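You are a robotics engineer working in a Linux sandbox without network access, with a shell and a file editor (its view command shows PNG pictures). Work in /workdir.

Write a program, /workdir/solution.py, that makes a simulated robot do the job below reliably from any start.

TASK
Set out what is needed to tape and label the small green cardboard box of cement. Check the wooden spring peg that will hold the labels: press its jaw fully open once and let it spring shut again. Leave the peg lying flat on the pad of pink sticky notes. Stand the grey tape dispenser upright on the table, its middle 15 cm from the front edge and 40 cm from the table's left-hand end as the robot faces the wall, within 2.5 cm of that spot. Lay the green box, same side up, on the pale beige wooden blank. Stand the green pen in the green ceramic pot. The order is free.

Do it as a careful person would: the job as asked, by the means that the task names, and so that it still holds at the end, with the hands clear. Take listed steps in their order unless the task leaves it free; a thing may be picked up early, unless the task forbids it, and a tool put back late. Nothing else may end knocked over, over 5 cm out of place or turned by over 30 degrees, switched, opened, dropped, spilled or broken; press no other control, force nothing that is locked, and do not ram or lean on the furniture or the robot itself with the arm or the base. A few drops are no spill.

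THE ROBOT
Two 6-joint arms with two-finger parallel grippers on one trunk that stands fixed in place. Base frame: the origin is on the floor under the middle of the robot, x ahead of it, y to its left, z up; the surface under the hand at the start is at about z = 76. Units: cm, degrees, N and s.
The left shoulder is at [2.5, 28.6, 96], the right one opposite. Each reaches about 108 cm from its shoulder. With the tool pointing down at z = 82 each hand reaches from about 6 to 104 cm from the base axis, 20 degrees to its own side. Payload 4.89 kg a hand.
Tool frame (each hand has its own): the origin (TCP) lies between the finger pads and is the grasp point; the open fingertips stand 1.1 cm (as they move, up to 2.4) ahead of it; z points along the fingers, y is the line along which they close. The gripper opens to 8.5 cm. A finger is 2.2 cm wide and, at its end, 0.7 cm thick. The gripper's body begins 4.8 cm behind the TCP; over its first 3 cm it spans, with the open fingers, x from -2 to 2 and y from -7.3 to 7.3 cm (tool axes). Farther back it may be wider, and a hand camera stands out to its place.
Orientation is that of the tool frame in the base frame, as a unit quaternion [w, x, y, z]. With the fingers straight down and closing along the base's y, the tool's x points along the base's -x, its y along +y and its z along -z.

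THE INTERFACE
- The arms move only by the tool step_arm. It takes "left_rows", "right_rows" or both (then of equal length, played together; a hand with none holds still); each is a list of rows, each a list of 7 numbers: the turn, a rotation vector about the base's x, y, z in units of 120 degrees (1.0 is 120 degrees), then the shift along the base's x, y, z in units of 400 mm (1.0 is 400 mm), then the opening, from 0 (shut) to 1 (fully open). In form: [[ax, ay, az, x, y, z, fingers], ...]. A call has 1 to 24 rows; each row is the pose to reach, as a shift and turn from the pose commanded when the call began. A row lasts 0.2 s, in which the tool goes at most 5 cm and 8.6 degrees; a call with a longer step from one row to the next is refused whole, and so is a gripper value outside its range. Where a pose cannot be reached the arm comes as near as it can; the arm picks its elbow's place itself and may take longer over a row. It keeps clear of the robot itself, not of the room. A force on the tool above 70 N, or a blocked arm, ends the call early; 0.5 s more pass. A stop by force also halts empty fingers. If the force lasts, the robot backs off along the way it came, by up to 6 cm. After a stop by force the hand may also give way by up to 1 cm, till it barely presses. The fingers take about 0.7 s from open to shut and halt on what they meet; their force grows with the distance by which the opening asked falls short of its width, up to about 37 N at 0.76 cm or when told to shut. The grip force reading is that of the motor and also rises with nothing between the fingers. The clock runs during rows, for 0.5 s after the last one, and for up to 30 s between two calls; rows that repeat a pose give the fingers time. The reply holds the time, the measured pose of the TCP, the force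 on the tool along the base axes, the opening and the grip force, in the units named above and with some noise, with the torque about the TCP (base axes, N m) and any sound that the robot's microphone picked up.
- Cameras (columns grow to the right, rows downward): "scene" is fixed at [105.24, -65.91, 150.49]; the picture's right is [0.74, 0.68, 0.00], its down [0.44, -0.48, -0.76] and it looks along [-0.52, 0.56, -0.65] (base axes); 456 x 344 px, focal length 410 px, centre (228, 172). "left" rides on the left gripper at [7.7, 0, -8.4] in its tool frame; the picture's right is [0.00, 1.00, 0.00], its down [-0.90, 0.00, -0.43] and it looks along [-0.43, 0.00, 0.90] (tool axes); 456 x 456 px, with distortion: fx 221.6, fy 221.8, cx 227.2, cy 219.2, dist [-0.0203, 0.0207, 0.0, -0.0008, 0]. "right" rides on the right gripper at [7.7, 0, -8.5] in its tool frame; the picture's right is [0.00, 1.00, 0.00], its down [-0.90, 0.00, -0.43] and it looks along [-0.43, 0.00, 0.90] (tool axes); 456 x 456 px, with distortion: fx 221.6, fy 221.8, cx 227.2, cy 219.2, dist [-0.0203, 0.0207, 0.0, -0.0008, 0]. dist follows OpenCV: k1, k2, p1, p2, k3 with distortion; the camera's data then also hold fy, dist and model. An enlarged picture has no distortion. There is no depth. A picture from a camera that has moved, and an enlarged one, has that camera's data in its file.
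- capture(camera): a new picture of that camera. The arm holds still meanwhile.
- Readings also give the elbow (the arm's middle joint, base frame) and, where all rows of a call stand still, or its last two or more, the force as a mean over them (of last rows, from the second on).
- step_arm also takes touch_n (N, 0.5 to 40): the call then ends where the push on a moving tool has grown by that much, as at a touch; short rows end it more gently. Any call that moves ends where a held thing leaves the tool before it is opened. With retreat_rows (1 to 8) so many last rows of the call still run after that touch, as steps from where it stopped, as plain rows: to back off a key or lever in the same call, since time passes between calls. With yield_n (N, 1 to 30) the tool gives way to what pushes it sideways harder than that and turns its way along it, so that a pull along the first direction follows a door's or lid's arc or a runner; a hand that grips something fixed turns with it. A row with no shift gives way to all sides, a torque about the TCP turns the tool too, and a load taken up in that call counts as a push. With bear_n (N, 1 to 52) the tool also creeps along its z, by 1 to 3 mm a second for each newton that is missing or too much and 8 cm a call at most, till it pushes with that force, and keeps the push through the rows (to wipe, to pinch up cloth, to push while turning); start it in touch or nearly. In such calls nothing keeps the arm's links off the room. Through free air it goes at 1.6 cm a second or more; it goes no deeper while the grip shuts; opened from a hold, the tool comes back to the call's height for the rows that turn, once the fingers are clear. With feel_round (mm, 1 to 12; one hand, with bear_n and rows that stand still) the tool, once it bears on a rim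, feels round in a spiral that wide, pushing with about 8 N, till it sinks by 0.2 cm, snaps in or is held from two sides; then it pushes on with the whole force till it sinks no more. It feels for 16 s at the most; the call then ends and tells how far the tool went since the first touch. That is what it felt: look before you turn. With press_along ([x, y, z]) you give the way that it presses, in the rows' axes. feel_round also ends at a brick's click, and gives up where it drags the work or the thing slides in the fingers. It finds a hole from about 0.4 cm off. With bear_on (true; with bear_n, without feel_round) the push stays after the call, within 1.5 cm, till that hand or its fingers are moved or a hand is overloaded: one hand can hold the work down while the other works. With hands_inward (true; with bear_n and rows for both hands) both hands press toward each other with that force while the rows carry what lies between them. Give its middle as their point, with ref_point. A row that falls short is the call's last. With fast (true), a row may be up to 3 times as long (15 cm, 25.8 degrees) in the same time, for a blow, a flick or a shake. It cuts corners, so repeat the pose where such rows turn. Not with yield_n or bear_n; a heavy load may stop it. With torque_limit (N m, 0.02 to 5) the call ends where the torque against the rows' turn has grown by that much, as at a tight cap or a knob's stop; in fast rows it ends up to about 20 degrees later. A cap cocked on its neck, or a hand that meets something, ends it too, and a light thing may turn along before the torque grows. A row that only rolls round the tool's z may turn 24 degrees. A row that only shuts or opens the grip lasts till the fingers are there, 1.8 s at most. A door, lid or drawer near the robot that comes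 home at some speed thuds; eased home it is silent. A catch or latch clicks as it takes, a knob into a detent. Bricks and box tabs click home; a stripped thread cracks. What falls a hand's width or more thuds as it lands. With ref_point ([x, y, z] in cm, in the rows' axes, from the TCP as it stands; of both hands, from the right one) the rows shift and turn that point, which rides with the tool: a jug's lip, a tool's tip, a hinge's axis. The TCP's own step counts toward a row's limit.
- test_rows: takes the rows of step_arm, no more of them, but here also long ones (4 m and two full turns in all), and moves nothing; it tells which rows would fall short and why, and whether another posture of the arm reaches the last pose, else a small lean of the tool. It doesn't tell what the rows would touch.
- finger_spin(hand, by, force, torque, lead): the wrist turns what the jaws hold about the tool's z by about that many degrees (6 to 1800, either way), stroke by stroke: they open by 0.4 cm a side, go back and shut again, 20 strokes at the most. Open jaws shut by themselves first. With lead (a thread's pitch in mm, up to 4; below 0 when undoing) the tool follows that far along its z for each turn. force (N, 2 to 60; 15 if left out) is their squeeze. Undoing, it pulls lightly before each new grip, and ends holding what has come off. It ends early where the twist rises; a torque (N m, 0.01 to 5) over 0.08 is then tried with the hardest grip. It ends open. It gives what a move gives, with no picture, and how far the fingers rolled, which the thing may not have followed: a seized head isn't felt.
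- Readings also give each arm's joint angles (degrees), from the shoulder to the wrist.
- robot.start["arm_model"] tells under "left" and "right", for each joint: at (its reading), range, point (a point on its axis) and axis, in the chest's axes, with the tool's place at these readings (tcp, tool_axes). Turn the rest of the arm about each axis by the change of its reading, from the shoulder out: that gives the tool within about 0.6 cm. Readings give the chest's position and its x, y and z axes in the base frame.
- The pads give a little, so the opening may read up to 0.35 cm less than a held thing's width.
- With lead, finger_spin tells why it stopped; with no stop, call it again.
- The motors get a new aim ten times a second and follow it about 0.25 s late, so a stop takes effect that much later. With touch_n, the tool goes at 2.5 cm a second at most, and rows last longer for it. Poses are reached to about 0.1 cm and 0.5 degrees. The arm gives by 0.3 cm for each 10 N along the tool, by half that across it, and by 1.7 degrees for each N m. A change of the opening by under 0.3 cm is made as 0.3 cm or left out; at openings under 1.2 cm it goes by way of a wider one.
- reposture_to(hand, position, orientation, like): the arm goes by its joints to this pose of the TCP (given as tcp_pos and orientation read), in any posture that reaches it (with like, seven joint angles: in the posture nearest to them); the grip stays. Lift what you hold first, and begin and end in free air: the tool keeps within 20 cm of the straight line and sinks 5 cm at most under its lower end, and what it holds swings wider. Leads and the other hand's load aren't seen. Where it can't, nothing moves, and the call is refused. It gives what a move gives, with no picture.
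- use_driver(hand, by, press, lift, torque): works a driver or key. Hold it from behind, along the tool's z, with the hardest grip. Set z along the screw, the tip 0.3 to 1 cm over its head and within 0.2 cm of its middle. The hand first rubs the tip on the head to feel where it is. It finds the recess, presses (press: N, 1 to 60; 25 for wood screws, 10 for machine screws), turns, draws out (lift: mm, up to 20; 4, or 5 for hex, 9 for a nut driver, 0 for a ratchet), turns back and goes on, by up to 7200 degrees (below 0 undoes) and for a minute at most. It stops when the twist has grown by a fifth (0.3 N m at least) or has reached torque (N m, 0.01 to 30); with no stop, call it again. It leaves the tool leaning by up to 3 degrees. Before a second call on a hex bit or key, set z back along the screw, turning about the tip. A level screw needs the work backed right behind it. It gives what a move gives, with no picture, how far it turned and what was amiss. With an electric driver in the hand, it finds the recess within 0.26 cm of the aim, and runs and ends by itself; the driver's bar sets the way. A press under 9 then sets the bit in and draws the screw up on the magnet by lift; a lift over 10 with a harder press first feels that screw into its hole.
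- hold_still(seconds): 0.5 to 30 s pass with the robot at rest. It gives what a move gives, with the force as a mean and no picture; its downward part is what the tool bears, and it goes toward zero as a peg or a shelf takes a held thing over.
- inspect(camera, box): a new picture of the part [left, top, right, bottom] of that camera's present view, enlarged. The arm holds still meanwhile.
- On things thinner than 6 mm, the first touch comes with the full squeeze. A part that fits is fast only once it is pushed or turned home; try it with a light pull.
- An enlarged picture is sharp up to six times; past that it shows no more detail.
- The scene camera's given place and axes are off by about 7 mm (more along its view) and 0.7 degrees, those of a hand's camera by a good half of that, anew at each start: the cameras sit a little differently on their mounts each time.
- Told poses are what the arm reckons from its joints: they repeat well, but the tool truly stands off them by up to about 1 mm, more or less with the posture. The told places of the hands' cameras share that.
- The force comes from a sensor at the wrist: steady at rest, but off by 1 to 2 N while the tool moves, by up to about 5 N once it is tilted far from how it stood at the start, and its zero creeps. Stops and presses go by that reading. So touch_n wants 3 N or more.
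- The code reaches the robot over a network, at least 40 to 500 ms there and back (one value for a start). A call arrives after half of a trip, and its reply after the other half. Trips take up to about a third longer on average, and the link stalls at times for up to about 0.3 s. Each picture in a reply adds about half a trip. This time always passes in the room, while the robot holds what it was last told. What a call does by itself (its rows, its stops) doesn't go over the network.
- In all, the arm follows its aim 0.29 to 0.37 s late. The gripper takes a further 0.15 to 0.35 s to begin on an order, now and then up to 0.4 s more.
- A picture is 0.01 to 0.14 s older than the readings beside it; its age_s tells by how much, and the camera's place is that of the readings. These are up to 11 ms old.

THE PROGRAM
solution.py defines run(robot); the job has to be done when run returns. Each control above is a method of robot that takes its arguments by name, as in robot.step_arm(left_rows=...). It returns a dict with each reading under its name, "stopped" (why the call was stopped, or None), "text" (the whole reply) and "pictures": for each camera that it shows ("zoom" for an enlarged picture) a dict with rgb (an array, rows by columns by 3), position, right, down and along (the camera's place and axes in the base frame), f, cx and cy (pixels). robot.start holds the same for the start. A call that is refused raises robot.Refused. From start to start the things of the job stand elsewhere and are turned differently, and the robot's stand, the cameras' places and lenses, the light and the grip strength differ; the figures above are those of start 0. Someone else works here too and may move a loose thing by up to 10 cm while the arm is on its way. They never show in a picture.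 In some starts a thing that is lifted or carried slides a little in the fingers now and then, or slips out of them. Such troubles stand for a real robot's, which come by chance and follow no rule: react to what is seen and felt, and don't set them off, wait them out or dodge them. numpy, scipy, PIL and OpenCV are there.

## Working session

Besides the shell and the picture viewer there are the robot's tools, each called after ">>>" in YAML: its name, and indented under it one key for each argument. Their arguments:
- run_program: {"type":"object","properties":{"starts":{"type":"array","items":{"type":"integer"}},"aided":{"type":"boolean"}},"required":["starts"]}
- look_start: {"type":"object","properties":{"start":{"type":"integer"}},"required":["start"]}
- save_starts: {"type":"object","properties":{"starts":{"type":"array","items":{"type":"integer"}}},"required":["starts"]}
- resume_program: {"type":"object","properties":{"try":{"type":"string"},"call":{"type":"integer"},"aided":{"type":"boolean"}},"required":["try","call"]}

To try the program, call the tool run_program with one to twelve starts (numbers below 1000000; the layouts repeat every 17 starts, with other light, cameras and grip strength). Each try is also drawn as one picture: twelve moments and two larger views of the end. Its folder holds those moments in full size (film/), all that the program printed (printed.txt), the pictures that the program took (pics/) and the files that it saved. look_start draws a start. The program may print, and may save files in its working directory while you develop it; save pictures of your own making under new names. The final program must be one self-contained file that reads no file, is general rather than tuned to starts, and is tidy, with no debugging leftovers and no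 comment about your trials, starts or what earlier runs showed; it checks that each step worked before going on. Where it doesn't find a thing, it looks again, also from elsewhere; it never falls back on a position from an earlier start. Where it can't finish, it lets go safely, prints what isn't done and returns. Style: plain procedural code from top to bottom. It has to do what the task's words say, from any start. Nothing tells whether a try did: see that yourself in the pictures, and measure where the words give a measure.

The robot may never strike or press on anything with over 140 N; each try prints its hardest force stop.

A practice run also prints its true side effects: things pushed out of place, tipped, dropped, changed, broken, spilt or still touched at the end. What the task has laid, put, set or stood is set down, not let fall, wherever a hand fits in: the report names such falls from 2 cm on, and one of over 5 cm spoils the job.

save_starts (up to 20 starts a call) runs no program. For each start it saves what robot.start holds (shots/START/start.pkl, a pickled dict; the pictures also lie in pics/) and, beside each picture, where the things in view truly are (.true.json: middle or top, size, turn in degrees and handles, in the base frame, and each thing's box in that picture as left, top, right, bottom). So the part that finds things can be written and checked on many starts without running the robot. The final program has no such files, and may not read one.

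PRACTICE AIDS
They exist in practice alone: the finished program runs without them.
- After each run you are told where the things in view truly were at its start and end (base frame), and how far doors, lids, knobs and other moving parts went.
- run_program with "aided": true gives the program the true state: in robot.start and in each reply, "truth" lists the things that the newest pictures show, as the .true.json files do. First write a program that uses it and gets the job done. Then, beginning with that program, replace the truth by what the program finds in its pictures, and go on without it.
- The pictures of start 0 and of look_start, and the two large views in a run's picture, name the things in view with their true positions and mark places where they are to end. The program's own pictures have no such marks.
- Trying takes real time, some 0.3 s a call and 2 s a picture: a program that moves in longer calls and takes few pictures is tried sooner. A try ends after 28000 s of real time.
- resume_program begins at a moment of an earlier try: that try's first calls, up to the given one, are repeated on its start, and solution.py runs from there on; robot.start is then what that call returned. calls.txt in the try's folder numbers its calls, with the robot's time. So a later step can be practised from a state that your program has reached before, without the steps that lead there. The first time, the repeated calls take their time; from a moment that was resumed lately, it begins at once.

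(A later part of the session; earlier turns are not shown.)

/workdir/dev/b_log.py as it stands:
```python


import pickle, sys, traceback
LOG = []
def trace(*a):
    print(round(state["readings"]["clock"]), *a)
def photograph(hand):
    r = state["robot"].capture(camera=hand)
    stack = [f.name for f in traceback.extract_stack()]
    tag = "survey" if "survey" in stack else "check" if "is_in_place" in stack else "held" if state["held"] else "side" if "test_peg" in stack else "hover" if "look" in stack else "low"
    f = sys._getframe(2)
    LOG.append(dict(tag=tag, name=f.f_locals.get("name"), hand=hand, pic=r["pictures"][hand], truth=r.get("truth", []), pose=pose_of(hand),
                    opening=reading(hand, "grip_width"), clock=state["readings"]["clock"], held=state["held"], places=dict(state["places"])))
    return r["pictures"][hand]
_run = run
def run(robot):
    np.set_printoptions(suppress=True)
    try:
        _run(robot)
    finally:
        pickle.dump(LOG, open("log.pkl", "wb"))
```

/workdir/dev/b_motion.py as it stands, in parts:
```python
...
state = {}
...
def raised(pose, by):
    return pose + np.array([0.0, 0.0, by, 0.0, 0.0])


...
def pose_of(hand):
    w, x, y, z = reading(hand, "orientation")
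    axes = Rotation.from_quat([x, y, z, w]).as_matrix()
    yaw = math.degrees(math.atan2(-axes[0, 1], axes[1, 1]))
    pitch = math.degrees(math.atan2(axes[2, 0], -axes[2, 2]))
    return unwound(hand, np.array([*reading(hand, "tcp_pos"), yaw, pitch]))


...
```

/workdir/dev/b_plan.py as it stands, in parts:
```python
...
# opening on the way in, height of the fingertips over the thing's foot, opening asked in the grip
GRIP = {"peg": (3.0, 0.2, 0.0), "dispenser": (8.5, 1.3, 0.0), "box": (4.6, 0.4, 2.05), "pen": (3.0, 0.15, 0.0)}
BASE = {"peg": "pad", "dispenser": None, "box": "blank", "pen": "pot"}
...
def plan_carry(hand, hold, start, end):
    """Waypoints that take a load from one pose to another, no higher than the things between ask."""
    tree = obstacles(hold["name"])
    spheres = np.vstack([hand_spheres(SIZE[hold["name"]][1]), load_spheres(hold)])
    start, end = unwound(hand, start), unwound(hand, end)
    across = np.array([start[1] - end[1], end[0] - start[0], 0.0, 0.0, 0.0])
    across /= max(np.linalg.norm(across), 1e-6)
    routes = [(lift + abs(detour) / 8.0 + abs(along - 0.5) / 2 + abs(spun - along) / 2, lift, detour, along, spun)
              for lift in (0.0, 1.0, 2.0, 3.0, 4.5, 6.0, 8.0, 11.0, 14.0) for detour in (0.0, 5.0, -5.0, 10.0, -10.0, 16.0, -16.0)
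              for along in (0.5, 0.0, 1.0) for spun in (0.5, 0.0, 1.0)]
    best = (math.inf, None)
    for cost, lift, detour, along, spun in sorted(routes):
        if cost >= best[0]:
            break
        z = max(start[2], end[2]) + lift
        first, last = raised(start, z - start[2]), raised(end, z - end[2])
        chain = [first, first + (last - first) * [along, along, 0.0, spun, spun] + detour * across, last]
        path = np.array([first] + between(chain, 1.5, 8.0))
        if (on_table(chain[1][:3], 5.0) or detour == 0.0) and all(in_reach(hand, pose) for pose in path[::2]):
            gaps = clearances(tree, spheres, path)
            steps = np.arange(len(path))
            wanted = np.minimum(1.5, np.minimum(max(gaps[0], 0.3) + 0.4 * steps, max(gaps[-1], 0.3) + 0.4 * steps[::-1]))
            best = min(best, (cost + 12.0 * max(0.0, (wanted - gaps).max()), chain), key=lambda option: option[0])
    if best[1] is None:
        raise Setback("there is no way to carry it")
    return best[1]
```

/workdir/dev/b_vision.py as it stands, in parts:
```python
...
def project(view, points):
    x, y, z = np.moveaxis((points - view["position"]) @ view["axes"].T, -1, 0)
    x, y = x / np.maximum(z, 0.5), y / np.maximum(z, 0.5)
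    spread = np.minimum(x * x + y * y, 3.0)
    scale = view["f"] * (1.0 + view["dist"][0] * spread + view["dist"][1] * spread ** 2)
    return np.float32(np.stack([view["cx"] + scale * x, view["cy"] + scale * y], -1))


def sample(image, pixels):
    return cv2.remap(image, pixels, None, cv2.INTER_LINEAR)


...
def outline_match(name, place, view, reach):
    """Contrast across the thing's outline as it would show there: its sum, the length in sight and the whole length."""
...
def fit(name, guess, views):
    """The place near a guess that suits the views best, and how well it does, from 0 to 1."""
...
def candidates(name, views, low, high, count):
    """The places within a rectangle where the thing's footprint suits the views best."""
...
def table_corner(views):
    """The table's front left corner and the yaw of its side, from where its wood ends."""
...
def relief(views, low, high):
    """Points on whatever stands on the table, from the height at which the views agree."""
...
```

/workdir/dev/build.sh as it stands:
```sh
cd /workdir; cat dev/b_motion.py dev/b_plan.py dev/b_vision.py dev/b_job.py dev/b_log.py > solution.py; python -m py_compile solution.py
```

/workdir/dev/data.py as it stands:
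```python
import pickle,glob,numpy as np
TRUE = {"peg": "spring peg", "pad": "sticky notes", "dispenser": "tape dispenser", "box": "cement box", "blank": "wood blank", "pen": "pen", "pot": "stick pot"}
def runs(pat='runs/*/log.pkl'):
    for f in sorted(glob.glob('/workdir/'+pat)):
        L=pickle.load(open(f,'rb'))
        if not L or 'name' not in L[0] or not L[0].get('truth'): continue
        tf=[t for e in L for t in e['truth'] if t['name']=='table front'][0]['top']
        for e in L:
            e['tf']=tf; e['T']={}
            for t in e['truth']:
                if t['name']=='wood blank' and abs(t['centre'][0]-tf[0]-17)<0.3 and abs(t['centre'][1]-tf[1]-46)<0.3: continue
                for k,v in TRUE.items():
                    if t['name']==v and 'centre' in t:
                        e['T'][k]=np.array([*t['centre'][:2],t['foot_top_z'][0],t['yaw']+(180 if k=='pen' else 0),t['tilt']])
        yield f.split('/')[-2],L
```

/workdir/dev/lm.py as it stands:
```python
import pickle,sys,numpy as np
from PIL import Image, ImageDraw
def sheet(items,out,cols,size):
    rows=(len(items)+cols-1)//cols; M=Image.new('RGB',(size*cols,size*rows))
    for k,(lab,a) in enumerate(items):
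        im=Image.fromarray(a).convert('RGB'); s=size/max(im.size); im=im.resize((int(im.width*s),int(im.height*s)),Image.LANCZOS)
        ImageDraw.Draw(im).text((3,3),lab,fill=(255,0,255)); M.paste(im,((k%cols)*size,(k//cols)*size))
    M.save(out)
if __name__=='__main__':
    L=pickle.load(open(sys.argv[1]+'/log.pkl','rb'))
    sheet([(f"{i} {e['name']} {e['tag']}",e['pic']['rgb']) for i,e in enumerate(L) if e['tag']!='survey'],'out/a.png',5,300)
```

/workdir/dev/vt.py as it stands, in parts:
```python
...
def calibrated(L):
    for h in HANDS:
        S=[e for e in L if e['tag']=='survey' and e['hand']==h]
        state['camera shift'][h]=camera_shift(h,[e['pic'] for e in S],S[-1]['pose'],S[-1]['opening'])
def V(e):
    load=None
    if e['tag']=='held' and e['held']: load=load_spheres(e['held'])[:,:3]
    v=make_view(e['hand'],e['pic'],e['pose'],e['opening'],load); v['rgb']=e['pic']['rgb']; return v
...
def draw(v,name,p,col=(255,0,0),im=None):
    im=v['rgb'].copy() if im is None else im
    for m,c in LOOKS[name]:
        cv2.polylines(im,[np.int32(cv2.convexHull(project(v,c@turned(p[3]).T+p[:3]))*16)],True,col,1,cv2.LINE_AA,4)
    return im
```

>>> run_program:
  starts: [38]
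  aided: true

```text
start 38: the program ran to its end; ended at 212 s after 150 calls; force stops 0; side effects: none; picture: runs/008_start38/film.png
truly, at the start (base frame, cm): peg jaw middle [64.0, -38.2, 76.9], turned to -0.0 degrees (shut 0.0, open 14.0); spring peg middle [63.9, -37.6, 76.3], turned -82.0 degrees; sticky notes middle [47.7, -30.9, 76.5], turned -153.0 degrees; tape dispenser middle [54.3, -11.5, 79.6], turned -90.0 degrees; table front top [53.0, -20.0, 76.0], turned -90.0 degrees; pen middle [59.3, 4.2, 76.5], turned -92.0 degrees; stick pot middle [68.0, 2.9, 79.7], turned 87.0 degrees; cement box middle [87.2, -2.8, 78.3], turned -56.0 degrees; wood blank middle [70.0, 15.0, 76.3], turned -87.0 degrees; brooch base middle [70.0, -50.5, 76.1], turned -90.0 degrees; wood blank middle [70.0, 26.0, 76.3], turned -94.0 degrees; sponge middle [80.0, 17.0, 77.6]; brooch base middle [70.3, -58.5, 76.1], turned -77.0 degrees; cabochon middle [80.1, -51.2, 76.8], turned -162.0 degrees; spoon brooch middle [82.7, -21.8, 77.0], turned -90.0 degrees; epoxy resin bottle cap middle [93.1, -29.8, 87.1], turned -88.0 degrees
truly, at the end (base frame, cm): peg jaw middle [48.1, -31.5, 77.9], turned to -0.0 degrees (shut 0.0, open 14.0); spring peg middle [48.0, -30.8, 77.3], turned -79.0 degrees; sticky notes middle [47.7, -30.9, 76.5], turned -153.0 degrees; tape dispenser middle [54.9, 19.8, 79.6], turned -92.0 degrees; table front top [53.0, -20.0, 76.0], turned -90.0 degrees; pen middle [68.6, 4.2, 82.2], turned -121.0 degrees; stick pot middle [68.0, 2.9, 79.7], turned 87.0 degrees; cement box middle [69.8, 15.3, 78.9], turned -86.0 degrees; wood blank middle [70.0, 15.0, 76.3], turned -87.0 degrees; brooch base middle [70.0, -50.5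, 76.1], turned -90.0 degrees; brooch base middle [70.3, -58.5, 76.1], turned -77.0 degrees
truly, parts that move: peg jaw turns from 0 (shut) to 14 (open) degrees: -0 at the start, -0 to 14 on the way, -0 at the end; cement box flap turns from 0 (shut) to 150 (open) degrees: -0 at the start, -0 to -0 on the way, -0 at the end
43 press 0.21 6.1
45 press 0.8 9.3
46 press 0.85 15.9
49 plan peg right 0.9 [ 64.1 -37.5  78.6 277.8   0. ]
60 grip 0.97 23.4
60 carry [[64, -38, 82, -82, 0], [56, -34, 82, -80, 0], [48, -31, 82, -78, 0]]
62 carry [[48, -31, 82, -78, 0], [48, -31, 82, -78, 0], [48, -31, 82, -79, 0]]
67 set down True [ 0.04  0.04 -0.04]
73 plan dispenser right 1.5 [ 54.2 -11.   79.2  89.7   0. ]
88 grip 5.81 23.2
88 carry [[54, -11, 81, 90, 0], [50, 20, 81, 76, 0], [55, 20, 81, 76, 0]]
dispenser: it slipped out of the fingers
94 plan dispenser right 2.5 [52.3  3.3 79.2 83.7  0. ]
95 plan dispenser right 2.3 [52.5 -2.8 79.2 93.9  0. ]
107 grip 5.81 23.8
107 carry [[52, -4, 81, 93, 0], [54, 8, 81, 86, 0], [55, 20, 81, 78, 0]]
dispenser: it slipped out of the fingers
112 plan dispenser right 3.3 [53.8  8.5 79.2 85.2  0. ]
113 plan dispenser right 3.5 [53.2  0.8 79.2 89.5  0. ]
117 plan dispenser right 3.4 [53.1 -1.3 79.2 88.6  0. ]
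127 grip 5.81 23.8
127 carry [[53, -2, 81, 89, 0], [54, 9, 81, 89, 0], [55, 20, 81, 89, 0]]
132 set down True [ 0.01 -0.06  0.03]
137 plan box right 14.9 [ 87.1  -2.7  78.8 484.1   0. ]
150 grip 2.22 4.3
150 carry [[87, -3, 83, 124, 0], [79, 10, 83, 109, 0], [65, 15, 83, 93, 0]]
154 carry [[65, 15, 83, 93, 0], [67, 15, 83, 93, 0], [70, 15, 83, 94, 0]]
159 set down True [0.05 0.06 0.23]
165 plan pen right 2.8 [59.5  7.8 78.7 87.1 15. ]
174 grip 1.25 23.6
174 carry [[60, 8, 96, 88, 15], [64, 5, 96, 83, -21], [68, 2, 96, 77, -57]]
178 carry [[68, 2, 96, 77, -57], [68, 2, 96, 74, -57], [68, 2, 96, 72, -57]]
188 set down True [ 0.   -0.15  0.29]
```

```bash
cd /workdir; cat > dev/t4.py <<'E'
exec(open('/workdir/dev/vt.py').read())
import time
ims=[]
for name,L in runs('runs/%s/log.pkl'%sys.argv[1]):
    calibrated(L); S=[e for e in L if e['tag']=='survey'][:18]; vs=[V(e) for e in S]; tf=S[0]['tf']
    c=table_corner(vs); t0=time.time()
    g,h=relief(vs,np.array([c[0]+10,c[1]-115]),np.array([c[0]+74,c[1]-5]))
    print(name,c-[tf[0]-13,tf[1]+80,76,0],round(time.time()-t0,1))
    rgb=0;w=1e-12
    for v in vs:
        px=project(v,g+[0,0,76]); ray=v['position']-g-[0,0,76]; tr=(sample(v['clear'],px)*ray[...,2]**8/np.sum(ray*ray,-1)**6)[...,None]*1e4
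        rgb=rgb+tr*sample(v['rgb'],px); w=w+tr
    a=np.uint8(rgb/w); b=cv2.applyColorMap(np.uint8(np.clip(h*17,0,255)),cv2.COLORMAP_TURBO)[...,::-1]; b=np.where(h[...,None]>0,b,a//2)
    ims.append(cv2.resize(b if len(sys.argv)>2 else np.hstack([a,b]),None,fx=2.5,fy=2.5,interpolation=cv2.INTER_NEAREST))
if len(sys.argv)>2:
    ims=[i[:320,:550] for i in ims]; ims+=[ims[0]*0]*(-len(ims)%3); ims=[np.hstack(ims[i:i+3]) for i in range(0,len(ims),3)]
cv2.imwrite('out/a.png',np.vstack(ims)[:,:,::-1])
E
python dev/t4.py '008*'
```

```text
008_start38 [-0.1 -0.1  0.   0. ] 1.2
```

View /workdir/out/a.png

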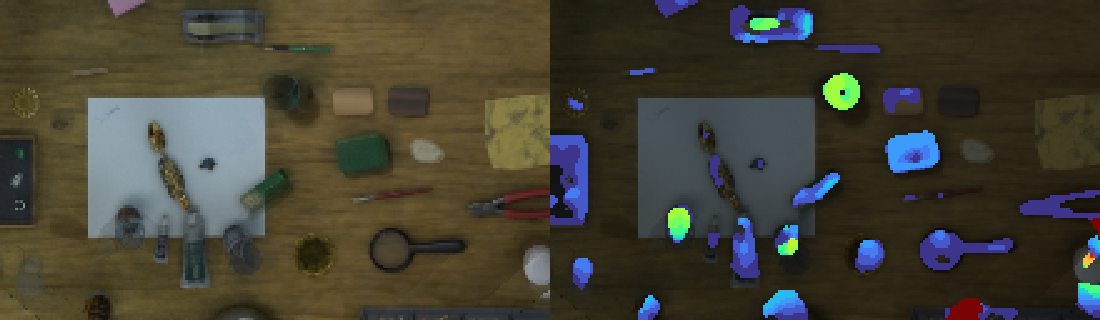

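View /workdir/runs/008_start38/film.png

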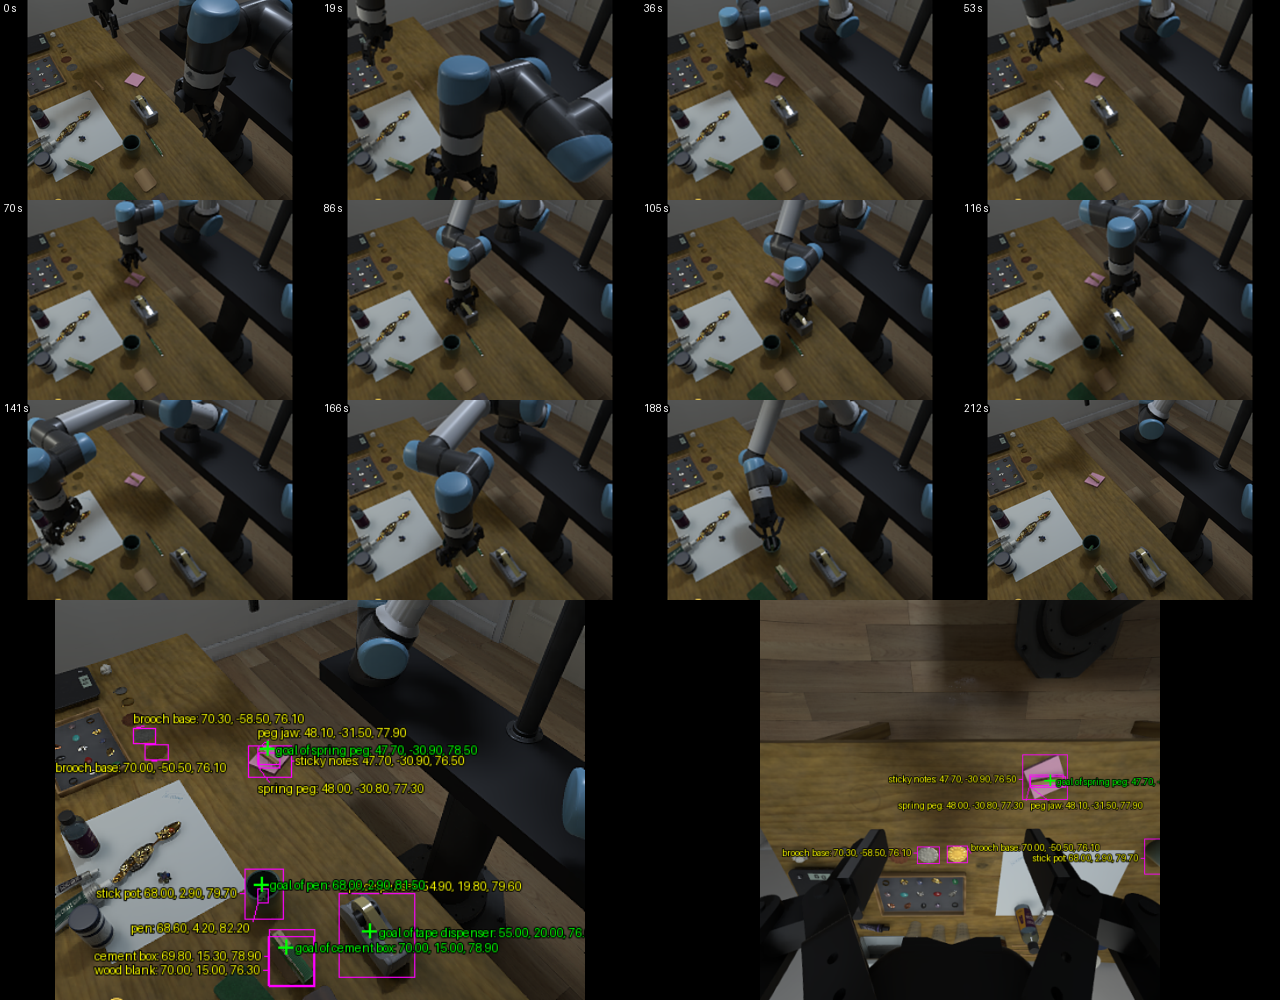

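```bash
cd /workdir; python - <<'E'
s=open('dev/b_plan.py').read()
s=s.replace("(4.6, 0.4, 2.05)","(4.6, 0.4, 1.9)")
s=s.replace('''        z = max(start[2], end[2]) + lift
        first, last = raised(start, z - start[2]), raised(end, z - end[2])
        chain = [first, first + (last - first) * [along, along, 0.0, spun, spun] + detour * across, last]
''','''        first, last = raised(start, lift), raised(end, max(0.0, start[2] + lift - end[2]))
        chain = [first, first + (last - first) * [along, along, spun, spun, spun] + detour * across, last]
        if lift and last[2] == end[2]:
            chain[1] = raised(chain[1], spun * lift)
''')
open('dev/b_plan.py','w').write(s)
s=open('dev/b_log.py').read()
s=s.replace('''    print(round(state["readings"]["clock"]), *a)''','''    print(round(state["readings"]["clock"]), *a, file=open("trace.txt", "a"))
_attempt = attempt
_recover = recover
def recover(trouble):
    trace("SETBACK", trouble, pose_of(state["busy hand"]).round(1))
    _recover(trouble)''')
open('dev/b_log.py','w').write(s)
E
sh dev/build.sh
```

```text
(no output)
```

>>> run_program:
  starts: [34,39,40,42,44,46,48,50]
  aided: true

```text
start 34: the program ran to its end; ended at 198 s after 133 calls; force stops 0; side effects: none; picture: runs/009_start34/film.png
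truly, at the start (base frame, cm): peg jaw middle [57.6, -28.2, 76.9], turned to -0.0 degrees (shut 0.0, open 14.0); spring peg middle [57.2, -27.7, 76.3], turned -52.0 degrees; sticky notes middle [60.1, -37.8, 76.5], turned -157.0 degrees; tape dispenser middle [53.1, -6.4, 79.6], turned -90.0 degrees; table front top [53.0, -20.0, 76.0], turned -90.0 degrees; pen middle [60.6, 6.1, 76.5], turned -18.0 degrees; stick pot middle [74.0, 4.0, 79.7], turned -90.0 degrees; cement box middle [86.6, -2.6, 78.3], turned -162.0 degrees; wood blank middle [70.0, 15.0, 76.3], turned -87.0 degrees; wood blank middle [70.0, 26.0, 76.3], turned -94.0 degrees; brooch base middle [70.0, -50.5, 76.1], turned -90.0 degrees; sponge middle [80.0, 17.0, 77.6]; epoxy resin bottle cap middle [93.1, -29.8, 87.1], turned -88.0 degrees; cabochon middle [80.1, -51.2, 76.8], turned -162.0 degrees; brooch base middle [70.3, -58.5, 76.1], turned -77.0 degrees; spoon brooch middle [82.7, -21.8, 77.0], turned -90.0 degrees
truly, at the end (base frame, cm): peg jaw middle [60.5, -38.4, 77.9], turned to -0.0 degrees (shut 0.0, open 14.0); spring peg middle [60.2, -37.9, 77.3], turned -52.0 degrees; sticky notes middle [60.1, -37.8, 76.5], turned -157.0 degrees; tape dispenser middle [55.3, 19.9, 79.6], turned -90.0 degrees; table front top [53.0, -20.0, 76.0], turned -90.0 degrees; pen middle [75.4, 3.5, 82.3], turned -4.0 degrees; stick pot middle [73.9, 4.0, 79.7], turned -90.0 degrees; cement box middle [70.0, 15.0, 78.9], turned -87.0 degrees; wood blank middle [70.0, 15.0, 76.3], turned -87.0 degrees; brooch base middle [70.0, -50.5, 76.1], turned -90.0 degrees; brooch base middle [70.3, -58.5, 76.1], turned -77.0 degrees
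truly, parts that move: peg jaw turns from 0 (shut) to 14 (open) degrees: -0 at the start, -0 to 14 on the way, -0 at the end; cement box flap turns from 0 (shut) to 150 (open) degrees: -0 at the start, -0 to -0 on the way, -0 at the end
pen: the fingers closed to 0.0 cm

start 39: the program ran to its end; ended at 591 s after 506 calls; force stops 0; side effects: none; picture: runs/009_start39/film.png
truly, at the start (base frame, cm): peg jaw middle [51.5, -45.1, 76.9], turned to -0.0 degrees (shut 0.0, open 14.0); spring peg middle [52.1, -44.9, 76.3], turned -165.0 degrees; sticky notes middle [38.9, -0.1, 76.5], turned 39.0 degrees; tape dispenser middle [53.1, -6.6, 79.6], turned -90.0 degrees; table front top [48.0, -15.0, 76.0], turned -90.0 degrees; pen middle [59.6, 8.7, 76.5], turned 179.0 degrees; stick pot middle [72.5, 7.9, 79.7], turned 165.0 degrees; cement box middle [84.6, 0.3, 78.3], turned 87.0 degrees; wood blank middle [65.0, 20.0, 76.3], turned -87.0 degrees; wood blank middle [65.0, 31.0, 76.3], turned -94.0 degrees; sponge middle [75.0, 22.0, 77.6]; polishing cloth middle [71.0, 54.0, 76.1], its own corners [[63.2, 60.3, 76.1], [64.6, 46.5, 76.1], [78.4, 48.1, 76.1], [76.8, 61.8, 76.1]], 96% lying open; glue brush middle [83.5, 28.0, 76.5], turned -82.0 degrees; pliers middle [84.8, 51.8, 76.8], turned -85.0 degrees; magnifying glass middle [94.0, 33.0, 76.9], turned -86.0 degrees; dial middle [95.0, 57.0, 80.8], turned to 0.0 degrees (shut 0.0, open 355.0)
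truly, at the end (base frame, cm): peg jaw middle [38.3, 0.2, 77.9], turned to -0.0 degrees (shut 0.0, open 14.0); sticky notes middle [38.9, -0.1, 76.5], turned 39.0 degrees; tape dispenser middle [50.1, 24.8, 79.6], turned -95.0 degrees; table front top [48.0, -15.0, 76.0], turned -90.0 degrees; pen middle [71.6, 8.9, 82.4], turned 126.0 degrees; stick pot middle [72.5, 7.9, 79.7], turned 165.0 degrees; cement box middle [64.3, 20.0, 78.9], turned 93.0 degrees; wood blank middle [65.0, 20.0, 76.3], turned -87.0 degrees; brooch base middle [65.0, -45.5, 76.1], turned -90.0 degrees; brooch base middle [65.3, -53.5, 76.1], turned -77.0 degrees; brooch base middle [65.6, -61.5, 76.1], turned -64.0 degrees; bezel cup middle [64.3, -69.4, 76.2], turned -70.0 degrees; polishing cloth middle [71.0, 54.0, 76.1], its own corners [[63.2, 60.3, 76.1], [64.6, 46.5, 76.1], [78.4, 48.1, 76.1], [76.8, 61.8, 76.1]], 96% lying open; wood blank middle [65.0, 31.0, 76.3], turned -94.0 degrees
truly, parts that move: peg jaw turns from 0 (shut) to 14 (open) degrees: -0 at the start, -0 to 14 on the way, -0 at the end; dial turns from 0 (shut) to 355 (open) degrees: 0 at the start, 0 to 0 on the way, 0 at the end; cement box flap turns from 0 (shut) to 150 (open) degrees: -0 at the start, -0 to -0 on the way, -0 at the end
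dispenser: the fingers met something on the way down
dispenser: it met something on the way down
peg: the peg is not where it was
peg: the fingers met something on the way down
peg: the fingers met something on the way down
peg: the fingers met something on the way down
peg: the fingers met something on the way down
peg: the fingers met something on the way down
pen: the pen could not be found
pen: the pen could not be found
pen: the pen could not be found
pen: the pen could not be found
pen: the pen could not be found
Not done: the peg is not in its place.
Not done: the pen is not in its place.

start 40: the program ran to its end; ended at 238 s after 182 calls; force stops 0; side effects: none; picture: runs/009_start40/film.png
truly, at the start (base frame, cm): peg jaw middle [64.2, -21.1, 76.9], turned to -0.0 degrees (shut 0.0, open 14.0); spring peg middle [63.7, -20.7, 76.3], turned -37.0 degrees; sticky notes middle [63.7, -31.2, 76.5], turned -162.0 degrees; tape dispenser middle [56.4, 4.9, 79.6], turned -90.0 degrees; table front top [53.0, -10.0, 76.0], turned -90.0 degrees; pen middle [62.0, 17.0, 76.5], turned -90.0 degrees; stick pot middle [79.4, 15.5, 79.7], turned 16.0 degrees; cement box middle [86.5, 1.4, 78.3], turned -91.0 degrees; wood blank middle [67.9, 18.7, 76.3], turned 78.0 degrees; wood blank middle [70.0, 36.0, 76.3], turned -94.0 degrees; spoon brooch middle [82.7, -11.8, 77.0], turned -90.0 degrees; paper sheet middle [83.0, -10.2, 76.0], its own corners [[69.1, 7.5, 76.0], [69.1, -28.0, 76.0], [97.0, -28.0, 76.0], [97.0, 7.5, 76.0]], 100% lying open; sponge middle [80.0, 27.0, 77.6]; epoxy resin bottle cap middle [93.1, -19.8, 87.1], turned -88.0 degrees; crystal cluster middle [82.4, -4.0, 76.5], turned -90.0 degrees; brooch base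 middle [70.0, -40.5, 76.1], turned -90.0 degrees
truly, at the end (base frame, cm): peg jaw middle [64.4, -31.4, 77.9], turned to -0.0 degrees (shut 0.0, open 14.0); spring peg middle [63.8, -31.1, 77.3], turned -27.0 degrees; sticky notes middle [63.7, -31.2, 76.5], turned -161.0 degrees; tape dispenser middle [55.3, 29.9, 79.6], turned -90.0 degrees; table front top [53.0, -10.0, 76.0], turned -90.0 degrees; pen middle [79.9, 14.3, 82.4], turned -66.0 degrees; stick pot middle [79.3, 15.6, 79.7], turned 16.0 degrees; cement box middle [68.2, 18.7, 78.9], turned -102.0 degrees; wood blank middle [67.9, 18.7, 76.3], turned 78.0 degrees; brooch base middle [70.3, -48.5, 76.1], turned -77.0 degrees; brooch base middle [70.6, -56.5, 76.1], turned -64.0 degrees; brooch base middle [70.0, -40.5, 76.1], turned -90.0 degrees
truly, parts that move: peg jaw turns from 0 (shut) to 14 (open) degrees: -0 at the start, -0 to 14 on the way, -0 at the end; cement box flap turns from 0 (shut) to 150 (open) degrees: -0 at the start, -0 to -0 on the way, -0 at the end; dial turns from 0 (shut) to 355 (open) degrees: 0 at the start, 0 to 0 on the way, 0 at the end
box: the blank is not where it was

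start 42: the program ran to its end; ended at 184 s after 128 calls; force stops 0; side effects: none; picture: runs/009_start42/film.png
truly, at the start (base frame, cm): peg jaw middle [62.3, -22.8, 76.9], turned to -0.0 degrees (shut 0.0, open 14.0); sticky notes middle [61.7, -36.0, 76.5], turned 180.0 degrees; tape dispenser middle [57.8, 1.1, 79.6], turned -90.0 degrees; table front top [53.0, -10.0, 76.0], turned -90.0 degrees; pen middle [65.1, 13.7, 76.5], turned -161.0 degrees; stick pot middle [84.6, 15.8, 79.7], turned 170.0 degrees; cement box middle [79.6, 5.8, 78.3], turned 38.0 degrees; wood blank middle [68.0, 45.9, 76.3], turned -175.0 degrees; wood blank middle [70.0, 36.0, 76.3], turned -94.0 degrees; sponge middle [80.0, 27.0, 77.6]; glue brush middle [88.5, 33.0, 76.5], turned -82.0 degrees; brooch base middle [70.0, -40.5, 76.1], turned -90.0 degrees
truly, at the end (base frame, cm): peg jaw middle [61.3, -35.9, 77.9], turned to -0.0 degrees (shut 0.0, open 14.0); spring peg middle [61.9, -35.9, 77.3], turned 179.0 degrees; sticky notes middle [61.7, -36.0, 76.5], turned 180.0 degrees; tape dispenser middle [55.4, 29.7, 79.6], turned -93.0 degrees; table front top [53.0, -10.0, 76.0], turned -90.0 degrees; pen middle [85.8, 16.2, 82.3], turned -160.0 degrees; stick pot middle [84.6, 15.8, 79.7], turned 170.0 degrees; cement box middle [67.8, 45.3, 78.9], turned 1.0 degrees; wood blank middle [68.0, 45.9, 76.3], turned -174.0 degrees; brooch base middle [70.3, -48.5, 76.1], turned -77.0 degrees; brooch base middle [70.6, -56.5, 76.1], turned -64.0 degrees; brooch base middle [70.0, -40.5, 76.1], turned -90.0 degrees
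truly, parts that move: peg jaw turns from 0 (shut) to 14 (open) degrees: -0 at the start, -0 to 14 on the way, -0 at the end; cement box flap turns from 0 (shut) to 150 (open) degrees: -0 at the start, -0 to -0 on the way, -0 at the end; dial turns from 0 (shut) to 355 (open) degrees: 0 at the start, 0 to 0 on the way, 0 at the end

start 44: the program ran to its end; ended at 233 s after 152 calls; force stops 0; side effects: none; picture: runs/009_start44/film.png
truly, at the start (base frame, cm): peg jaw middle [64.6, -31.9, 76.9], turned to -0.0 degrees (shut 0.0, open 14.0); spring peg middle [65.2, -31.6, 76.3], turned -158.0 degrees; sticky notes middle [45.6, -15.2, 76.5], turned -119.0 degrees; tape dispenser middle [40.1, 1.9, 79.6], turned -90.0 degrees; table front top [43.0, -10.0, 76.0], turned -90.0 degrees; pen middle [47.9, 19.4, 76.5], turned 173.0 degrees; stick pot middle [64.9, 15.9, 79.7], turned 83.0 degrees; cement box middle [76.0, 6.9, 78.3], turned -19.0 degrees; wood blank middle [69.9, 40.4, 76.3], turned -21.0 degrees; epoxy resin bottle cap middle [83.1, -19.8, 87.1], turned -88.0 degrees; spoon brooch middle [72.7, -11.8, 77.0], turned -90.0 degrees; crystal cluster middle [72.4, -4.0, 76.5], turned -90.0 degrees; paper sheet middle [73.0, -10.2, 76.0], its own corners [[59.1, 7.5, 76.0], [59.1, -28.0, 76.0], [87.0, -28.0, 76.0], [87.0, 7.5, 76.0]], 100% lying open; wood blank middle [60.0, 36.0, 76.3], turned -94.0 degrees; sponge middle [70.0, 27.0, 77.6]; cement box flap middle [71.0, 8.6, 77.1], turned to -0.0 degrees (shut 0.0, open 150.0)
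truly, at the end (base frame, cm): peg jaw middle [44.9, -15.4, 77.9], turned to -0.0 degrees (shut 0.0, open 14.0); spring peg middle [45.5, -15.2, 77.3], turned -164.0 degrees; sticky notes middle [45.6, -15.2, 76.5], turned -119.0 degrees; tape dispenser middle [45.5, 30.4, 79.6], turned -91.0 degrees; table front top [43.0, -10.0, 76.0], turned -90.0 degrees; pen middle [64.0, 16.9, 82.4], turned 124.0 degrees; stick pot middle [64.9, 15.9, 79.7], turned 83.0 degrees; cement box middle [70.0, 40.7, 78.9], turned -22.0 degrees; wood blank middle [69.9, 40.4, 76.3], turned -21.0 degrees; brooch base middle [60.3, -48.5, 76.1], turned -77.0 degrees; brooch base middle [60.6, -56.5, 76.1], turned -64.0 degrees; brooch base middle [60.0, -40.5, 76.1], turned -90.0 degrees; bezel cup middle [59.3, -64.4, 76.2], turned -70.0 degrees; wood blank middle [60.0, 36.0, 76.3], turned -94.0 degrees; polishing cloth middle [66.0, 59.0, 76.1], its own corners [[58.2, 65.3, 76.1], [59.6, 51.5, 76.1], [73.4, 53.1, 76.1], [71.8, 66.8, 76.1]], 96% lying open; bezel cup middle [59.3, -70.7, 76.2], turned -115.0 degrees
truly, parts that move: peg jaw turns from 0 (shut) to 14 (open) degrees: -0 at the start, -0 to 14 on the way, -0 at the end; cement box flap turns from 0 (shut) to 150 (open) degrees: -0 at the start, -0 to -0 on the way, -0 at the end; dial turns from 0 (shut) to 355 (open) degrees: 0 at the start, 0 to 0 on the way, 0 at the end
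pen: it slipped out of the fingers

start 46: the program ran to its end; ended at 513 s after 458 calls; force stops 0; side effects: none; picture: runs/009_start46/film.png
truly, at the start (base frame, cm): peg jaw middle [54.2, -17.7, 76.9], turned to -0.0 degrees (shut 0.0, open 14.0); spring peg middle [54.8, -17.9, 76.3], turned 159.0 degrees; sticky notes middle [40.9, -25.0, 76.5], turned -157.0 degrees; tape dispenser middle [45.2, -3.7, 79.6], turned -90.0 degrees; table front top [43.0, -20.0, 76.0], turned -90.0 degrees; pen middle [52.0, 7.0, 76.5], turned -90.0 degrees; stick pot middle [71.0, 3.7, 79.7], turned -135.0 degrees; cement box middle [76.2, -8.3, 78.3], turned -159.0 degrees; wood blank middle [58.1, 14.7, 76.3], turned -173.0 degrees; sponge middle [70.0, 17.0, 77.6]; wood blank middle [60.0, 26.0, 76.3], turned -94.0 degrees; epoxy resin bottle cap middle [83.1, -29.8, 87.1], turned -88.0 degrees; glue brush middle [78.5, 23.0, 76.5], turned -82.0 degrees; spoon brooch middle [72.7, -21.8, 77.0], turned -90.0 degrees; epoxy resin bottle middle [83.1, -29.8, 81.8], turned -88.0 degrees; paper sheet middle [73.0, -20.2, 76.0], its own corners [[59.1, -2.5, 76.0], [59.1, -38.0, 76.0], [87.0, -38.0, 76.0], [87.0, -2.5, 76.0]], 100% lying open
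truly, at the end (base frame, cm): peg jaw middle [40.4, -24.9, 77.9], turned to -0.0 degrees (shut 0.0, open 14.0); spring peg middle [40.8, -25.4, 77.3], turned 130.0 degrees; sticky notes middle [40.9, -25.0, 76.5], turned -157.0 degrees; tape dispenser middle [46.4, 20.0, 79.6], turned -93.0 degrees; table front top [43.0, -20.0, 76.0], turned -90.0 degrees; pen middle [71.4, 2.2, 82.3], turned 98.0 degrees; stick pot middle [71.0, 3.7, 79.7], turned -135.0 degrees; cement box middle [59.0, 14.8, 78.9], turned -172.0 degrees; wood blank middle [58.8, 14.9, 76.3], turned -173.0 degrees; brooch base middle [60.0, -50.5, 76.1], turned -90.0 degrees; brooch base middle [60.3, -58.5, 76.1], turned -77.0 degrees; polishing cloth middle [66.0, 49.0, 76.1], its own corners [[58.2, 55.3, 76.1], [59.6, 41.5, 76.1], [73.4, 43.1, 76.1], [71.8, 56.8, 76.1]], 96% lying open; brooch base middle [60.6, -66.5, 76.1], turned -64.0 degrees; cabochon middle [70.1, -51.2, 76.8], turned -162.0 degrees; metal leaf middle [69.8, -56.5, 76.7], turned 66.0 degrees; wood blank middle [60.0, 26.0, 76.3], turned -94.0 degrees
truly, parts that move: peg jaw turns from 0 (shut) to 14 (open) degrees: -0 at the start, -0 to 14 on the way, -0 at the end; dial turns from 0 (shut) to 355 (open) degrees: 0 at the start, 0 to 0 on the way, 0 at the end; cement box flap turns from 0 (shut) to 150 (open) degrees: -0 at the start, -0 to -0 on the way, -0 at the end
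dispenser: it slipped out of the fingers
pen: there is no way to carry it
box: the blank is not where it was
pen: the pen could not be found
pen: the pen could not be found
pen: the pen could not be found
pen: the pen could not be found
pen: the pen could not be found
Not done: the pen is not in its place.

start 48: the program ran to its end; ended at 165 s after 122 calls; force stops 0; side effects: none; picture: runs/009_start48/film.png
truly, at the start (base frame, cm): peg jaw middle [61.9, -20.6, 76.9], turned to -0.0 degrees (shut 0.0, open 14.0); spring peg middle [61.8, -21.2, 76.3], turned 81.0 degrees; sticky notes middle [57.5, -31.5, 76.5], turned -58.0 degrees; tape dispenser middle [54.8, -4.5, 79.6], turned -90.0 degrees; table front top [48.0, -15.0, 76.0], turned -90.0 degrees; pen middle [57.0, 12.0, 76.5], turned -90.0 degrees; stick pot middle [71.7, 7.3, 79.7], turned -135.0 degrees; cement box middle [81.9, 2.5, 78.3], turned 84.0 degrees; wood blank middle [63.0, 20.7, 76.3], turned 111.0 degrees; spoon brooch middle [77.7, -16.8, 77.0], turned -90.0 degrees; crystal cluster middle [77.4, -9.0, 76.5], turned -90.0 degrees; paper sheet middle [78.0, -15.2, 76.0], its own corners [[64.1, 2.6, 76.0], [64.1, -33.0, 76.0], [92.0, -33.0, 76.0], [92.0, 2.6, 76.0]], 100% lying open; epoxy resin bottle cap middle [88.1, -24.8, 87.1], turned -88.0 degrees; wood blank middle [65.0, 31.0, 76.3], turned -94.0 degrees; cement box flap middle [81.4, -2.7, 77.2], turned to -0.0 degrees (shut 0.0, open 150.0); sponge middle [75.0, 22.0, 77.6]
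truly, at the end (base frame, cm): peg jaw middle [58.0, -30.8, 77.9], turned to -0.0 degrees (shut 0.0, open 14.0); spring peg middle [57.8, -31.4, 77.3], turned 76.0 degrees; sticky notes middle [57.5, -31.5, 76.5], turned -58.0 degrees; tape dispenser middle [50.2, 24.7, 79.6], turned -91.0 degrees; table front top [48.0, -15.0, 76.0], turned -90.0 degrees; pen middle [72.1, 6.0, 82.4], turned -63.0 degrees; stick pot middle [71.6, 7.3, 79.7], turned -135.0 degrees; cement box middle [63.3, 20.6, 78.9], turned 111.0 degrees; wood blank middle [63.0, 20.7, 76.3], turned 111.0 degrees; brooch base middle [65.0, -45.5, 76.1], turned -90.0 degrees; brooch base middle [65.3, -53.5, 76.1], turned -77.0 degrees; brooch base middle [65.6, -61.5, 76.1], turned -64.0 degrees; bezel cup middle [64.3, -69.4, 76.2], turned -70.0 degrees; wood blank middle [65.0, 31.0, 76.3], turned -94.0 degrees; polishing cloth middle [71.0, 54.0, 76.1], its own corners [[63.2, 60.3, 76.1], [64.6, 46.5, 76.1], [78.4, 48.1, 76.1], [76.8, 61.8, 76.1]], 96% lying open
truly, parts that move: peg jaw turns from 0 (shut) to 14 (open) degrees: -0 at the start, -0 to 14 on the way, -0 at the end; cement box flap turns from 0 (shut) to 150 (open) degrees: -0 at the start, -0 to -0 on the way, -0 at the end

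start 50: the program ran to its end; ended at 271 s after 208 calls; force stops 0; side effects: none; picture: runs/009_start50/film.png
truly, at the start (base frame, cm): peg jaw middle [54.2, -14.9, 76.9], turned to -0.0 degrees (shut 0.0, open 14.0); spring peg middle [54.1, -15.5, 76.3], turned 83.0 degrees; sticky notes middle [44.3, -18.9, 76.5], turned 179.0 degrees; tape dispenser middle [44.3, 8.1, 79.6], turned -90.0 degrees; table front top [43.0, -10.0, 76.0], turned -90.0 degrees; pen middle [50.8, 13.9, 76.5], turned 94.0 degrees; stick pot middle [67.4, 15.4, 79.7], turned 91.0 degrees; cement box middle [62.2, 6.2, 78.3], turned 25.0 degrees; wood blank middle [60.0, 25.0, 76.3], turned -87.0 degrees; wood blank middle [60.0, 36.0, 76.3], turned -94.0 degrees; cement box flap middle [57.4, 4.0, 77.1], turned to -0.0 degrees (shut 0.0, open 150.0); spoon brooch middle [72.7, -11.8, 77.0], turned -90.0 degrees; epoxy resin bottle cap middle [83.1, -19.8, 87.1], turned -88.0 degrees; paper sheet middle [73.0, -10.2, 76.0], its own corners [[59.1, 7.5, 76.0], [59.1, -28.0, 76.0], [87.0, -28.0, 76.0], [87.0, 7.5, 76.0]], 100% lying open; crystal cluster middle [72.4, -4.0, 76.5], turned -90.0 degrees; sponge middle [70.0, 27.0, 77.6]
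truly, at the end (base frame, cm): peg jaw middle [44.4, -18.3, 77.9], turned to -0.0 degrees (shut 0.0, open 14.0); spring peg middle [44.1, -18.8, 77.3], turned 59.0 degrees; sticky notes middle [44.3, -18.9, 76.5], turned 179.0 degrees; tape dispenser middle [45.4, 30.1, 79.6], turned -90.0 degrees; table front top [43.0, -10.0, 76.0], turned -90.0 degrees; pen middle [68.5, 14.7, 82.3], turned 135.0 degrees; stick pot middle [67.4, 15.4, 79.7], turned 92.0 degrees; cement box middle [59.5, 24.8, 78.9], turned 96.0 degrees; wood blank middle [60.0, 25.0, 76.3], turned -87.0 degrees; brooch base middle [60.3, -48.5, 76.1], turned -77.0 degrees; brooch base middle [60.6, -56.5, 76.1], turned -64.0 degrees; brooch base middle [60.0, -40.5, 76.1], turned -90.0 degrees; wood blank middle [60.0, 36.0, 76.3], turned -94.0 degrees; bezel cup middle [59.3, -64.4, 76.2], turned -70.0 degrees; polishing cloth middle [66.0, 59.0, 76.1], its own corners [[58.2, 65.3, 76.1], [59.6, 51.5, 76.1], [73.4, 53.1, 76.1], [71.8, 66.8, 76.1]], 96% lying open; bezel cup middle [59.3, -70.7, 76.2], turned -115.0 degrees
truly, parts that move: peg jaw turns from 0 (shut) to 14 (open) degrees: -0 at the start, -0 to 14 on the way, -0 at the end; cement box flap turns from 0 (shut) to 150 (open) degrees: -0 at the start, -0 to -0 on the way, -0 at the end
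dispenser: it met something on the way down
box: the blank is not where it was
```

```bash
cd /workdir; ls runs/009_start39; grep -v -e '^[0-9]* press' runs/009_start39/trace.txt | cut -c1-110 | head -32; echo; grep -v -e '^[0-9]* press' runs/009_start46/trace.txt | cut -c1-110 | head -32 | tail -24; echo;  grep -h -B4 SETBACK runs/009_start50/trace.txt | cut -c1-110; grep -h -e "grip [12]\.[0-9]* " runs/009*/trace.txt | awk '$3>1.5{printf "%s/%s ",$3,$4}'
```

```text
calls.txt
film
film.png
log.pkl
pics
printed.txt
solution.py
trace.txt
51 plan peg right 17.0 [ 52.5 -44.6  78.7  14.   10. ]
61 grip 0.97 19.8
61 carry [[52, -45, 84, 15, 10], [52, -45, 84, 15, 10], [39, 0, 84, -21, 10]]
66 carry [[39, 0, 86, -21, 10], [39, 0, 86, -21, 10], [39, 0, 86, -21, 10]]
70 set down True [ 0.06 -0.05 -0.05]
76 plan dispenser right 0.6 [52.9 -6.1 79.2 90.4  0. ]
86 SETBACK the fingers met something on the way down [53.  -6.6 81.9 89.8 -0.1]
88 plan dispenser right 0.6 [53.  -6.7 79.2 90.   0. ]
89 plan dispenser right 0.6 [ 45.3 -11.2  79.2  86.8   0. ]
101 grip 5.81 20.0
101 carry [[45, -12, 82, 85, 0], [48, 6, 82, 85, 0], [50, 25, 82, 85, 0]]
107 set down True [0.03 0.09 2.03]
108 SETBACK it met something on the way down [50.  24.5 82.2 85.   0.6]
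108 carry [[50, 24, 83, 85, 1], [48, 6, 83, 85, 0], [45, -12, 83, 85, 0]]
114 plan dispenser right 0.5 [48.6 13.3 79.2 85.1  0. ]
115 plan dispenser right 0.4 [49.3 20.9 79.2 84.5  0. ]
127 grip 5.81 19.7
127 carry [[49, 21, 81, 85, 0], [50, 23, 81, 85, 0], [50, 25, 81, 85, 0]]
131 set down True [0.01 0.02 0.02]
136 plan box right 0.9 [84.4  0.5 78.8 84.6  0. ]
149 grip 2.2 6.2
149 carry [[84, 0, 89, 88, 0], [72, 10, 89, 91, 0], [60, 19, 89, 94, 0]]
154 carry [[60, 19, 89, 94, 0], [62, 20, 89, 94, 0], [65, 20, 89, 93, 0]]
159 set down True [0.06 0.08 0.2 ]
165 plan pen right 4.8 [ 56.1   8.4  78.8 179.6  25. ]
175 grip 0.97 19.4
175 carry [[56, 9, 81, 179, 25], [56, 9, 96, 130, -47], [73, 7, 96, 130, -47]]
179 carry [[73, 7, 96, 130, -47], [73, 7, 96, 130, -47], [73, 7, 96, 130, -47]]
189 set down True [-0.07 -0.03 -0.29]
207 SETBACK the peg is not where it was [ 40.6  -2.   86.7 130.7 -19.8]
231 plan peg right 30.1 [ 66.9  19.8  79.3 274.5  10. ]
245 SETBACK the fingers met something on the way down [ 67.1  20.7  81.2 -81.   10.4]

83 SETBACK it slipped out of the fingers [48.   9.8 87.3 90.1 -9.9]
86 plan dispenser right 4.2 [48.  10.2 79.2 90.1  0. ]
88 plan dispenser right 1.7 [ 50.7   3.3  79.2 102.2   0. ]
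98 grip 5.8 26.2
98 carry [[51, 3, 82, 102, 0], [49, 12, 82, 94, 0], [46, 20, 82, 87, 0]]
103 set down True [ 0.06 -0.04 -0.02]
108 plan pen right 4.4 [ 52.    3.4  78.8 269.6  25. ]
115 plan pen right 4.8 [ 61.8  -0.2  78.8 233.3  25. ]
119 plan pen right 3.7 [ 63.8   2.3  78.8 234.   25. ]
130 grip 1.2 25.5
130 carry [[64, 2, 83, -126, 25], [64, 2, 98, -81, -47], [71, 4, 96, -81, -47]]
134 SETBACK there is no way to carry it [ 70.7   4.3  96.2 -80.6 -46.8]
142 plan box left 5.9 [ 75.7  -8.6  78.9 201.4  10. ]
156 grip 2.2 7.1
156 carry [[76, -9, 81, -152, 10], [60, -7, 82, -172, 10], [58, 10, 82, -172, 10]]
159 carry [[58, 10, 82, -172, 10], [59, 10, 82, -174, 10], [59, 11, 82, -175, 10]]
161 SETBACK the blank is not where it was [  58.7   11.1   81.5 -175.5    9.9]
161 carry [[59, 11, 83, -176, 10], [60, -5, 83, -164, 10], [76, -9, 83, -152, 10]]
167 set down True [ 0.01 -0.01 -0.01]
196 plan box left 0.7 [ 76.8  -8.9  78.8 396.    0. ]
218 grip 2.2 7.6
218 carry [[77, -9, 81, 37, 0], [61, -6, 81, 22, 0], [59, 10, 81, 7, 0]]
222 carry [[59, 10, 81, 7, 0], [59, 12, 81, 7, 0], [59, 15, 81, 8, 0]]
226 set down True [-0.05 -0.03 -0.08]

100 plan dispenser right 0.5 [44.2  8.6 79.2 90.3  0. ]
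111 grip 5.8 35.8
111 carry [[44, 8, 81, 90, 0], [45, 19, 81, 90, 0], [45, 30, 81, 90, 0]]
116 set down True [-0.04  0.09  2.17]
117 SETBACK it met something on the way down [45.4 30.3 82.2 90.4 -1.1]
--
136 set down True [ 0.06 -0.02  0.  ]
140 plan box right 3.2 [60.9  6.  78.8 21.4  0. ]
152 grip 2.2 10.0
152 carry [[61, 6, 83, 26, 0], [56, 4, 83, 26, 0], [55, 24, 83, 93, 0]]
156 SETBACK the blank is not where it was [54.8 23.5 82.8 92.8  0.2]
2.2/11.9 2.2/6.2 2.24/12.2 2.2/12.2 2.2/10.4 2.21/13.5 2.2/7.1 2.2/7.6 2.2/11.1 2.2/10.0 2.2/10.1 
```

```bash
cd /workdir; python - <<'E'
exec(open('/workdir/dev/vt.py').read())
items=[]
D=dict(runs('runs/009*/log.pkl'))
for name,k,tag,clk in [('009_start39','peg','check',207),('009_start46','blank','held',161),('009_start50','blank','held',156),('009_start40','blank','held',0)]:
    L=D[name]; calibrated(L)
    E=[e for e in L if e['tag']==tag and e['name']==k]
    e=min(E,key=lambda e:abs(e['clock']-clk)); v=V(e); t=e['T'].get(k,e['places'][k])
    print(name,e['clock'],t,e['places'][k],fit(k,t[:4],[v]),outline_match(k,t,v,.45),[ (c.round(1),round(fit(k,c,[v])[1],2)) for c in candidates(k,[v],t[:2]-12,t[:2]+12,3)])
    im=draw(v,k,t,(0,0,255)); cs,_=cv2.findContours(np.uint8(v['clear']),cv2.RETR_LIST,cv2.CHAIN_APPROX_NONE); cv2.drawContours(im,cs,-1,(255,0,0),1)
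    items.append((name,im)); items.append(('',np.uint8(v['maps']['pale']*255)))
sheet(items,'out/a.png',4,380)
E
```

```text
009_start39 206.8 [ 38.9   0.   77.  159.    0. ] [ 38.63   0.28  77.   157.89] (array([ 39.26,  -0.36,  77.  , 155.48]), np.float64(0.8693662047925889)) [111.64 165.99 165.99] [(array([ 38.9,   0.3,  76. , 150. ]), np.float64(0.88)), (array([ 32.6,  -3. ,  76. , 157.5]), np.float64(0.5)), (array([32.3, -9.9, 76. ,  0. ]), np.float64(0.5))]
009_start46 160.8 [  58.8   14.9   76.  -173.     0. ] [58.7  16.07 76.    4.53] (array([  58.85,   14.88,   76.  , -175.12]), np.float64(0.2676737517887036)) [ 65.58 136.75 358.79] [(array([61.1, 16.9, 76. ,  0. ]), np.float64(0.12)), (array([66.5,  3.1, 76. , 82.5]), np.float64(0.08)), (array([62.3,  8.2, 76. ,  0. ]), np.float64(0.03))]
009_start50 155.9 [ 60.  25.  76. -87.   0.] [59.75 25.3  76.   93.06] (array([ 60.63,  25.09,  76.  , -85.42]), np.float64(0.2566693141356285)) [ 46.11 184.56 337.73] [(array([60.2, 23.1, 76. , 90. ]), np.float64(0.09)), (array([50.9, 15. , 76. , 90. ]), np.float64(0.07)), (array([54.2, 15. , 76. , 90. ]), np.float64(0.15))]
009_start40 126.1 [67.9 18.7 76.  78.   0. ] [67.77 19.17 76.   78.21] (array([67.84, 18.7 , 76.  , 75.28]), np.float64(0.5243545418203761)) [123.15 159.88 334.26] [(array([68.7, 21.9, 76. , 90. ]), np.float64(0.22)), (array([59.7, 25.5, 76. , 45. ]), np.float64(0.1)), (array([ 77.1,  12.6,  76. , 165. ]), np.float64(0.02))]
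```

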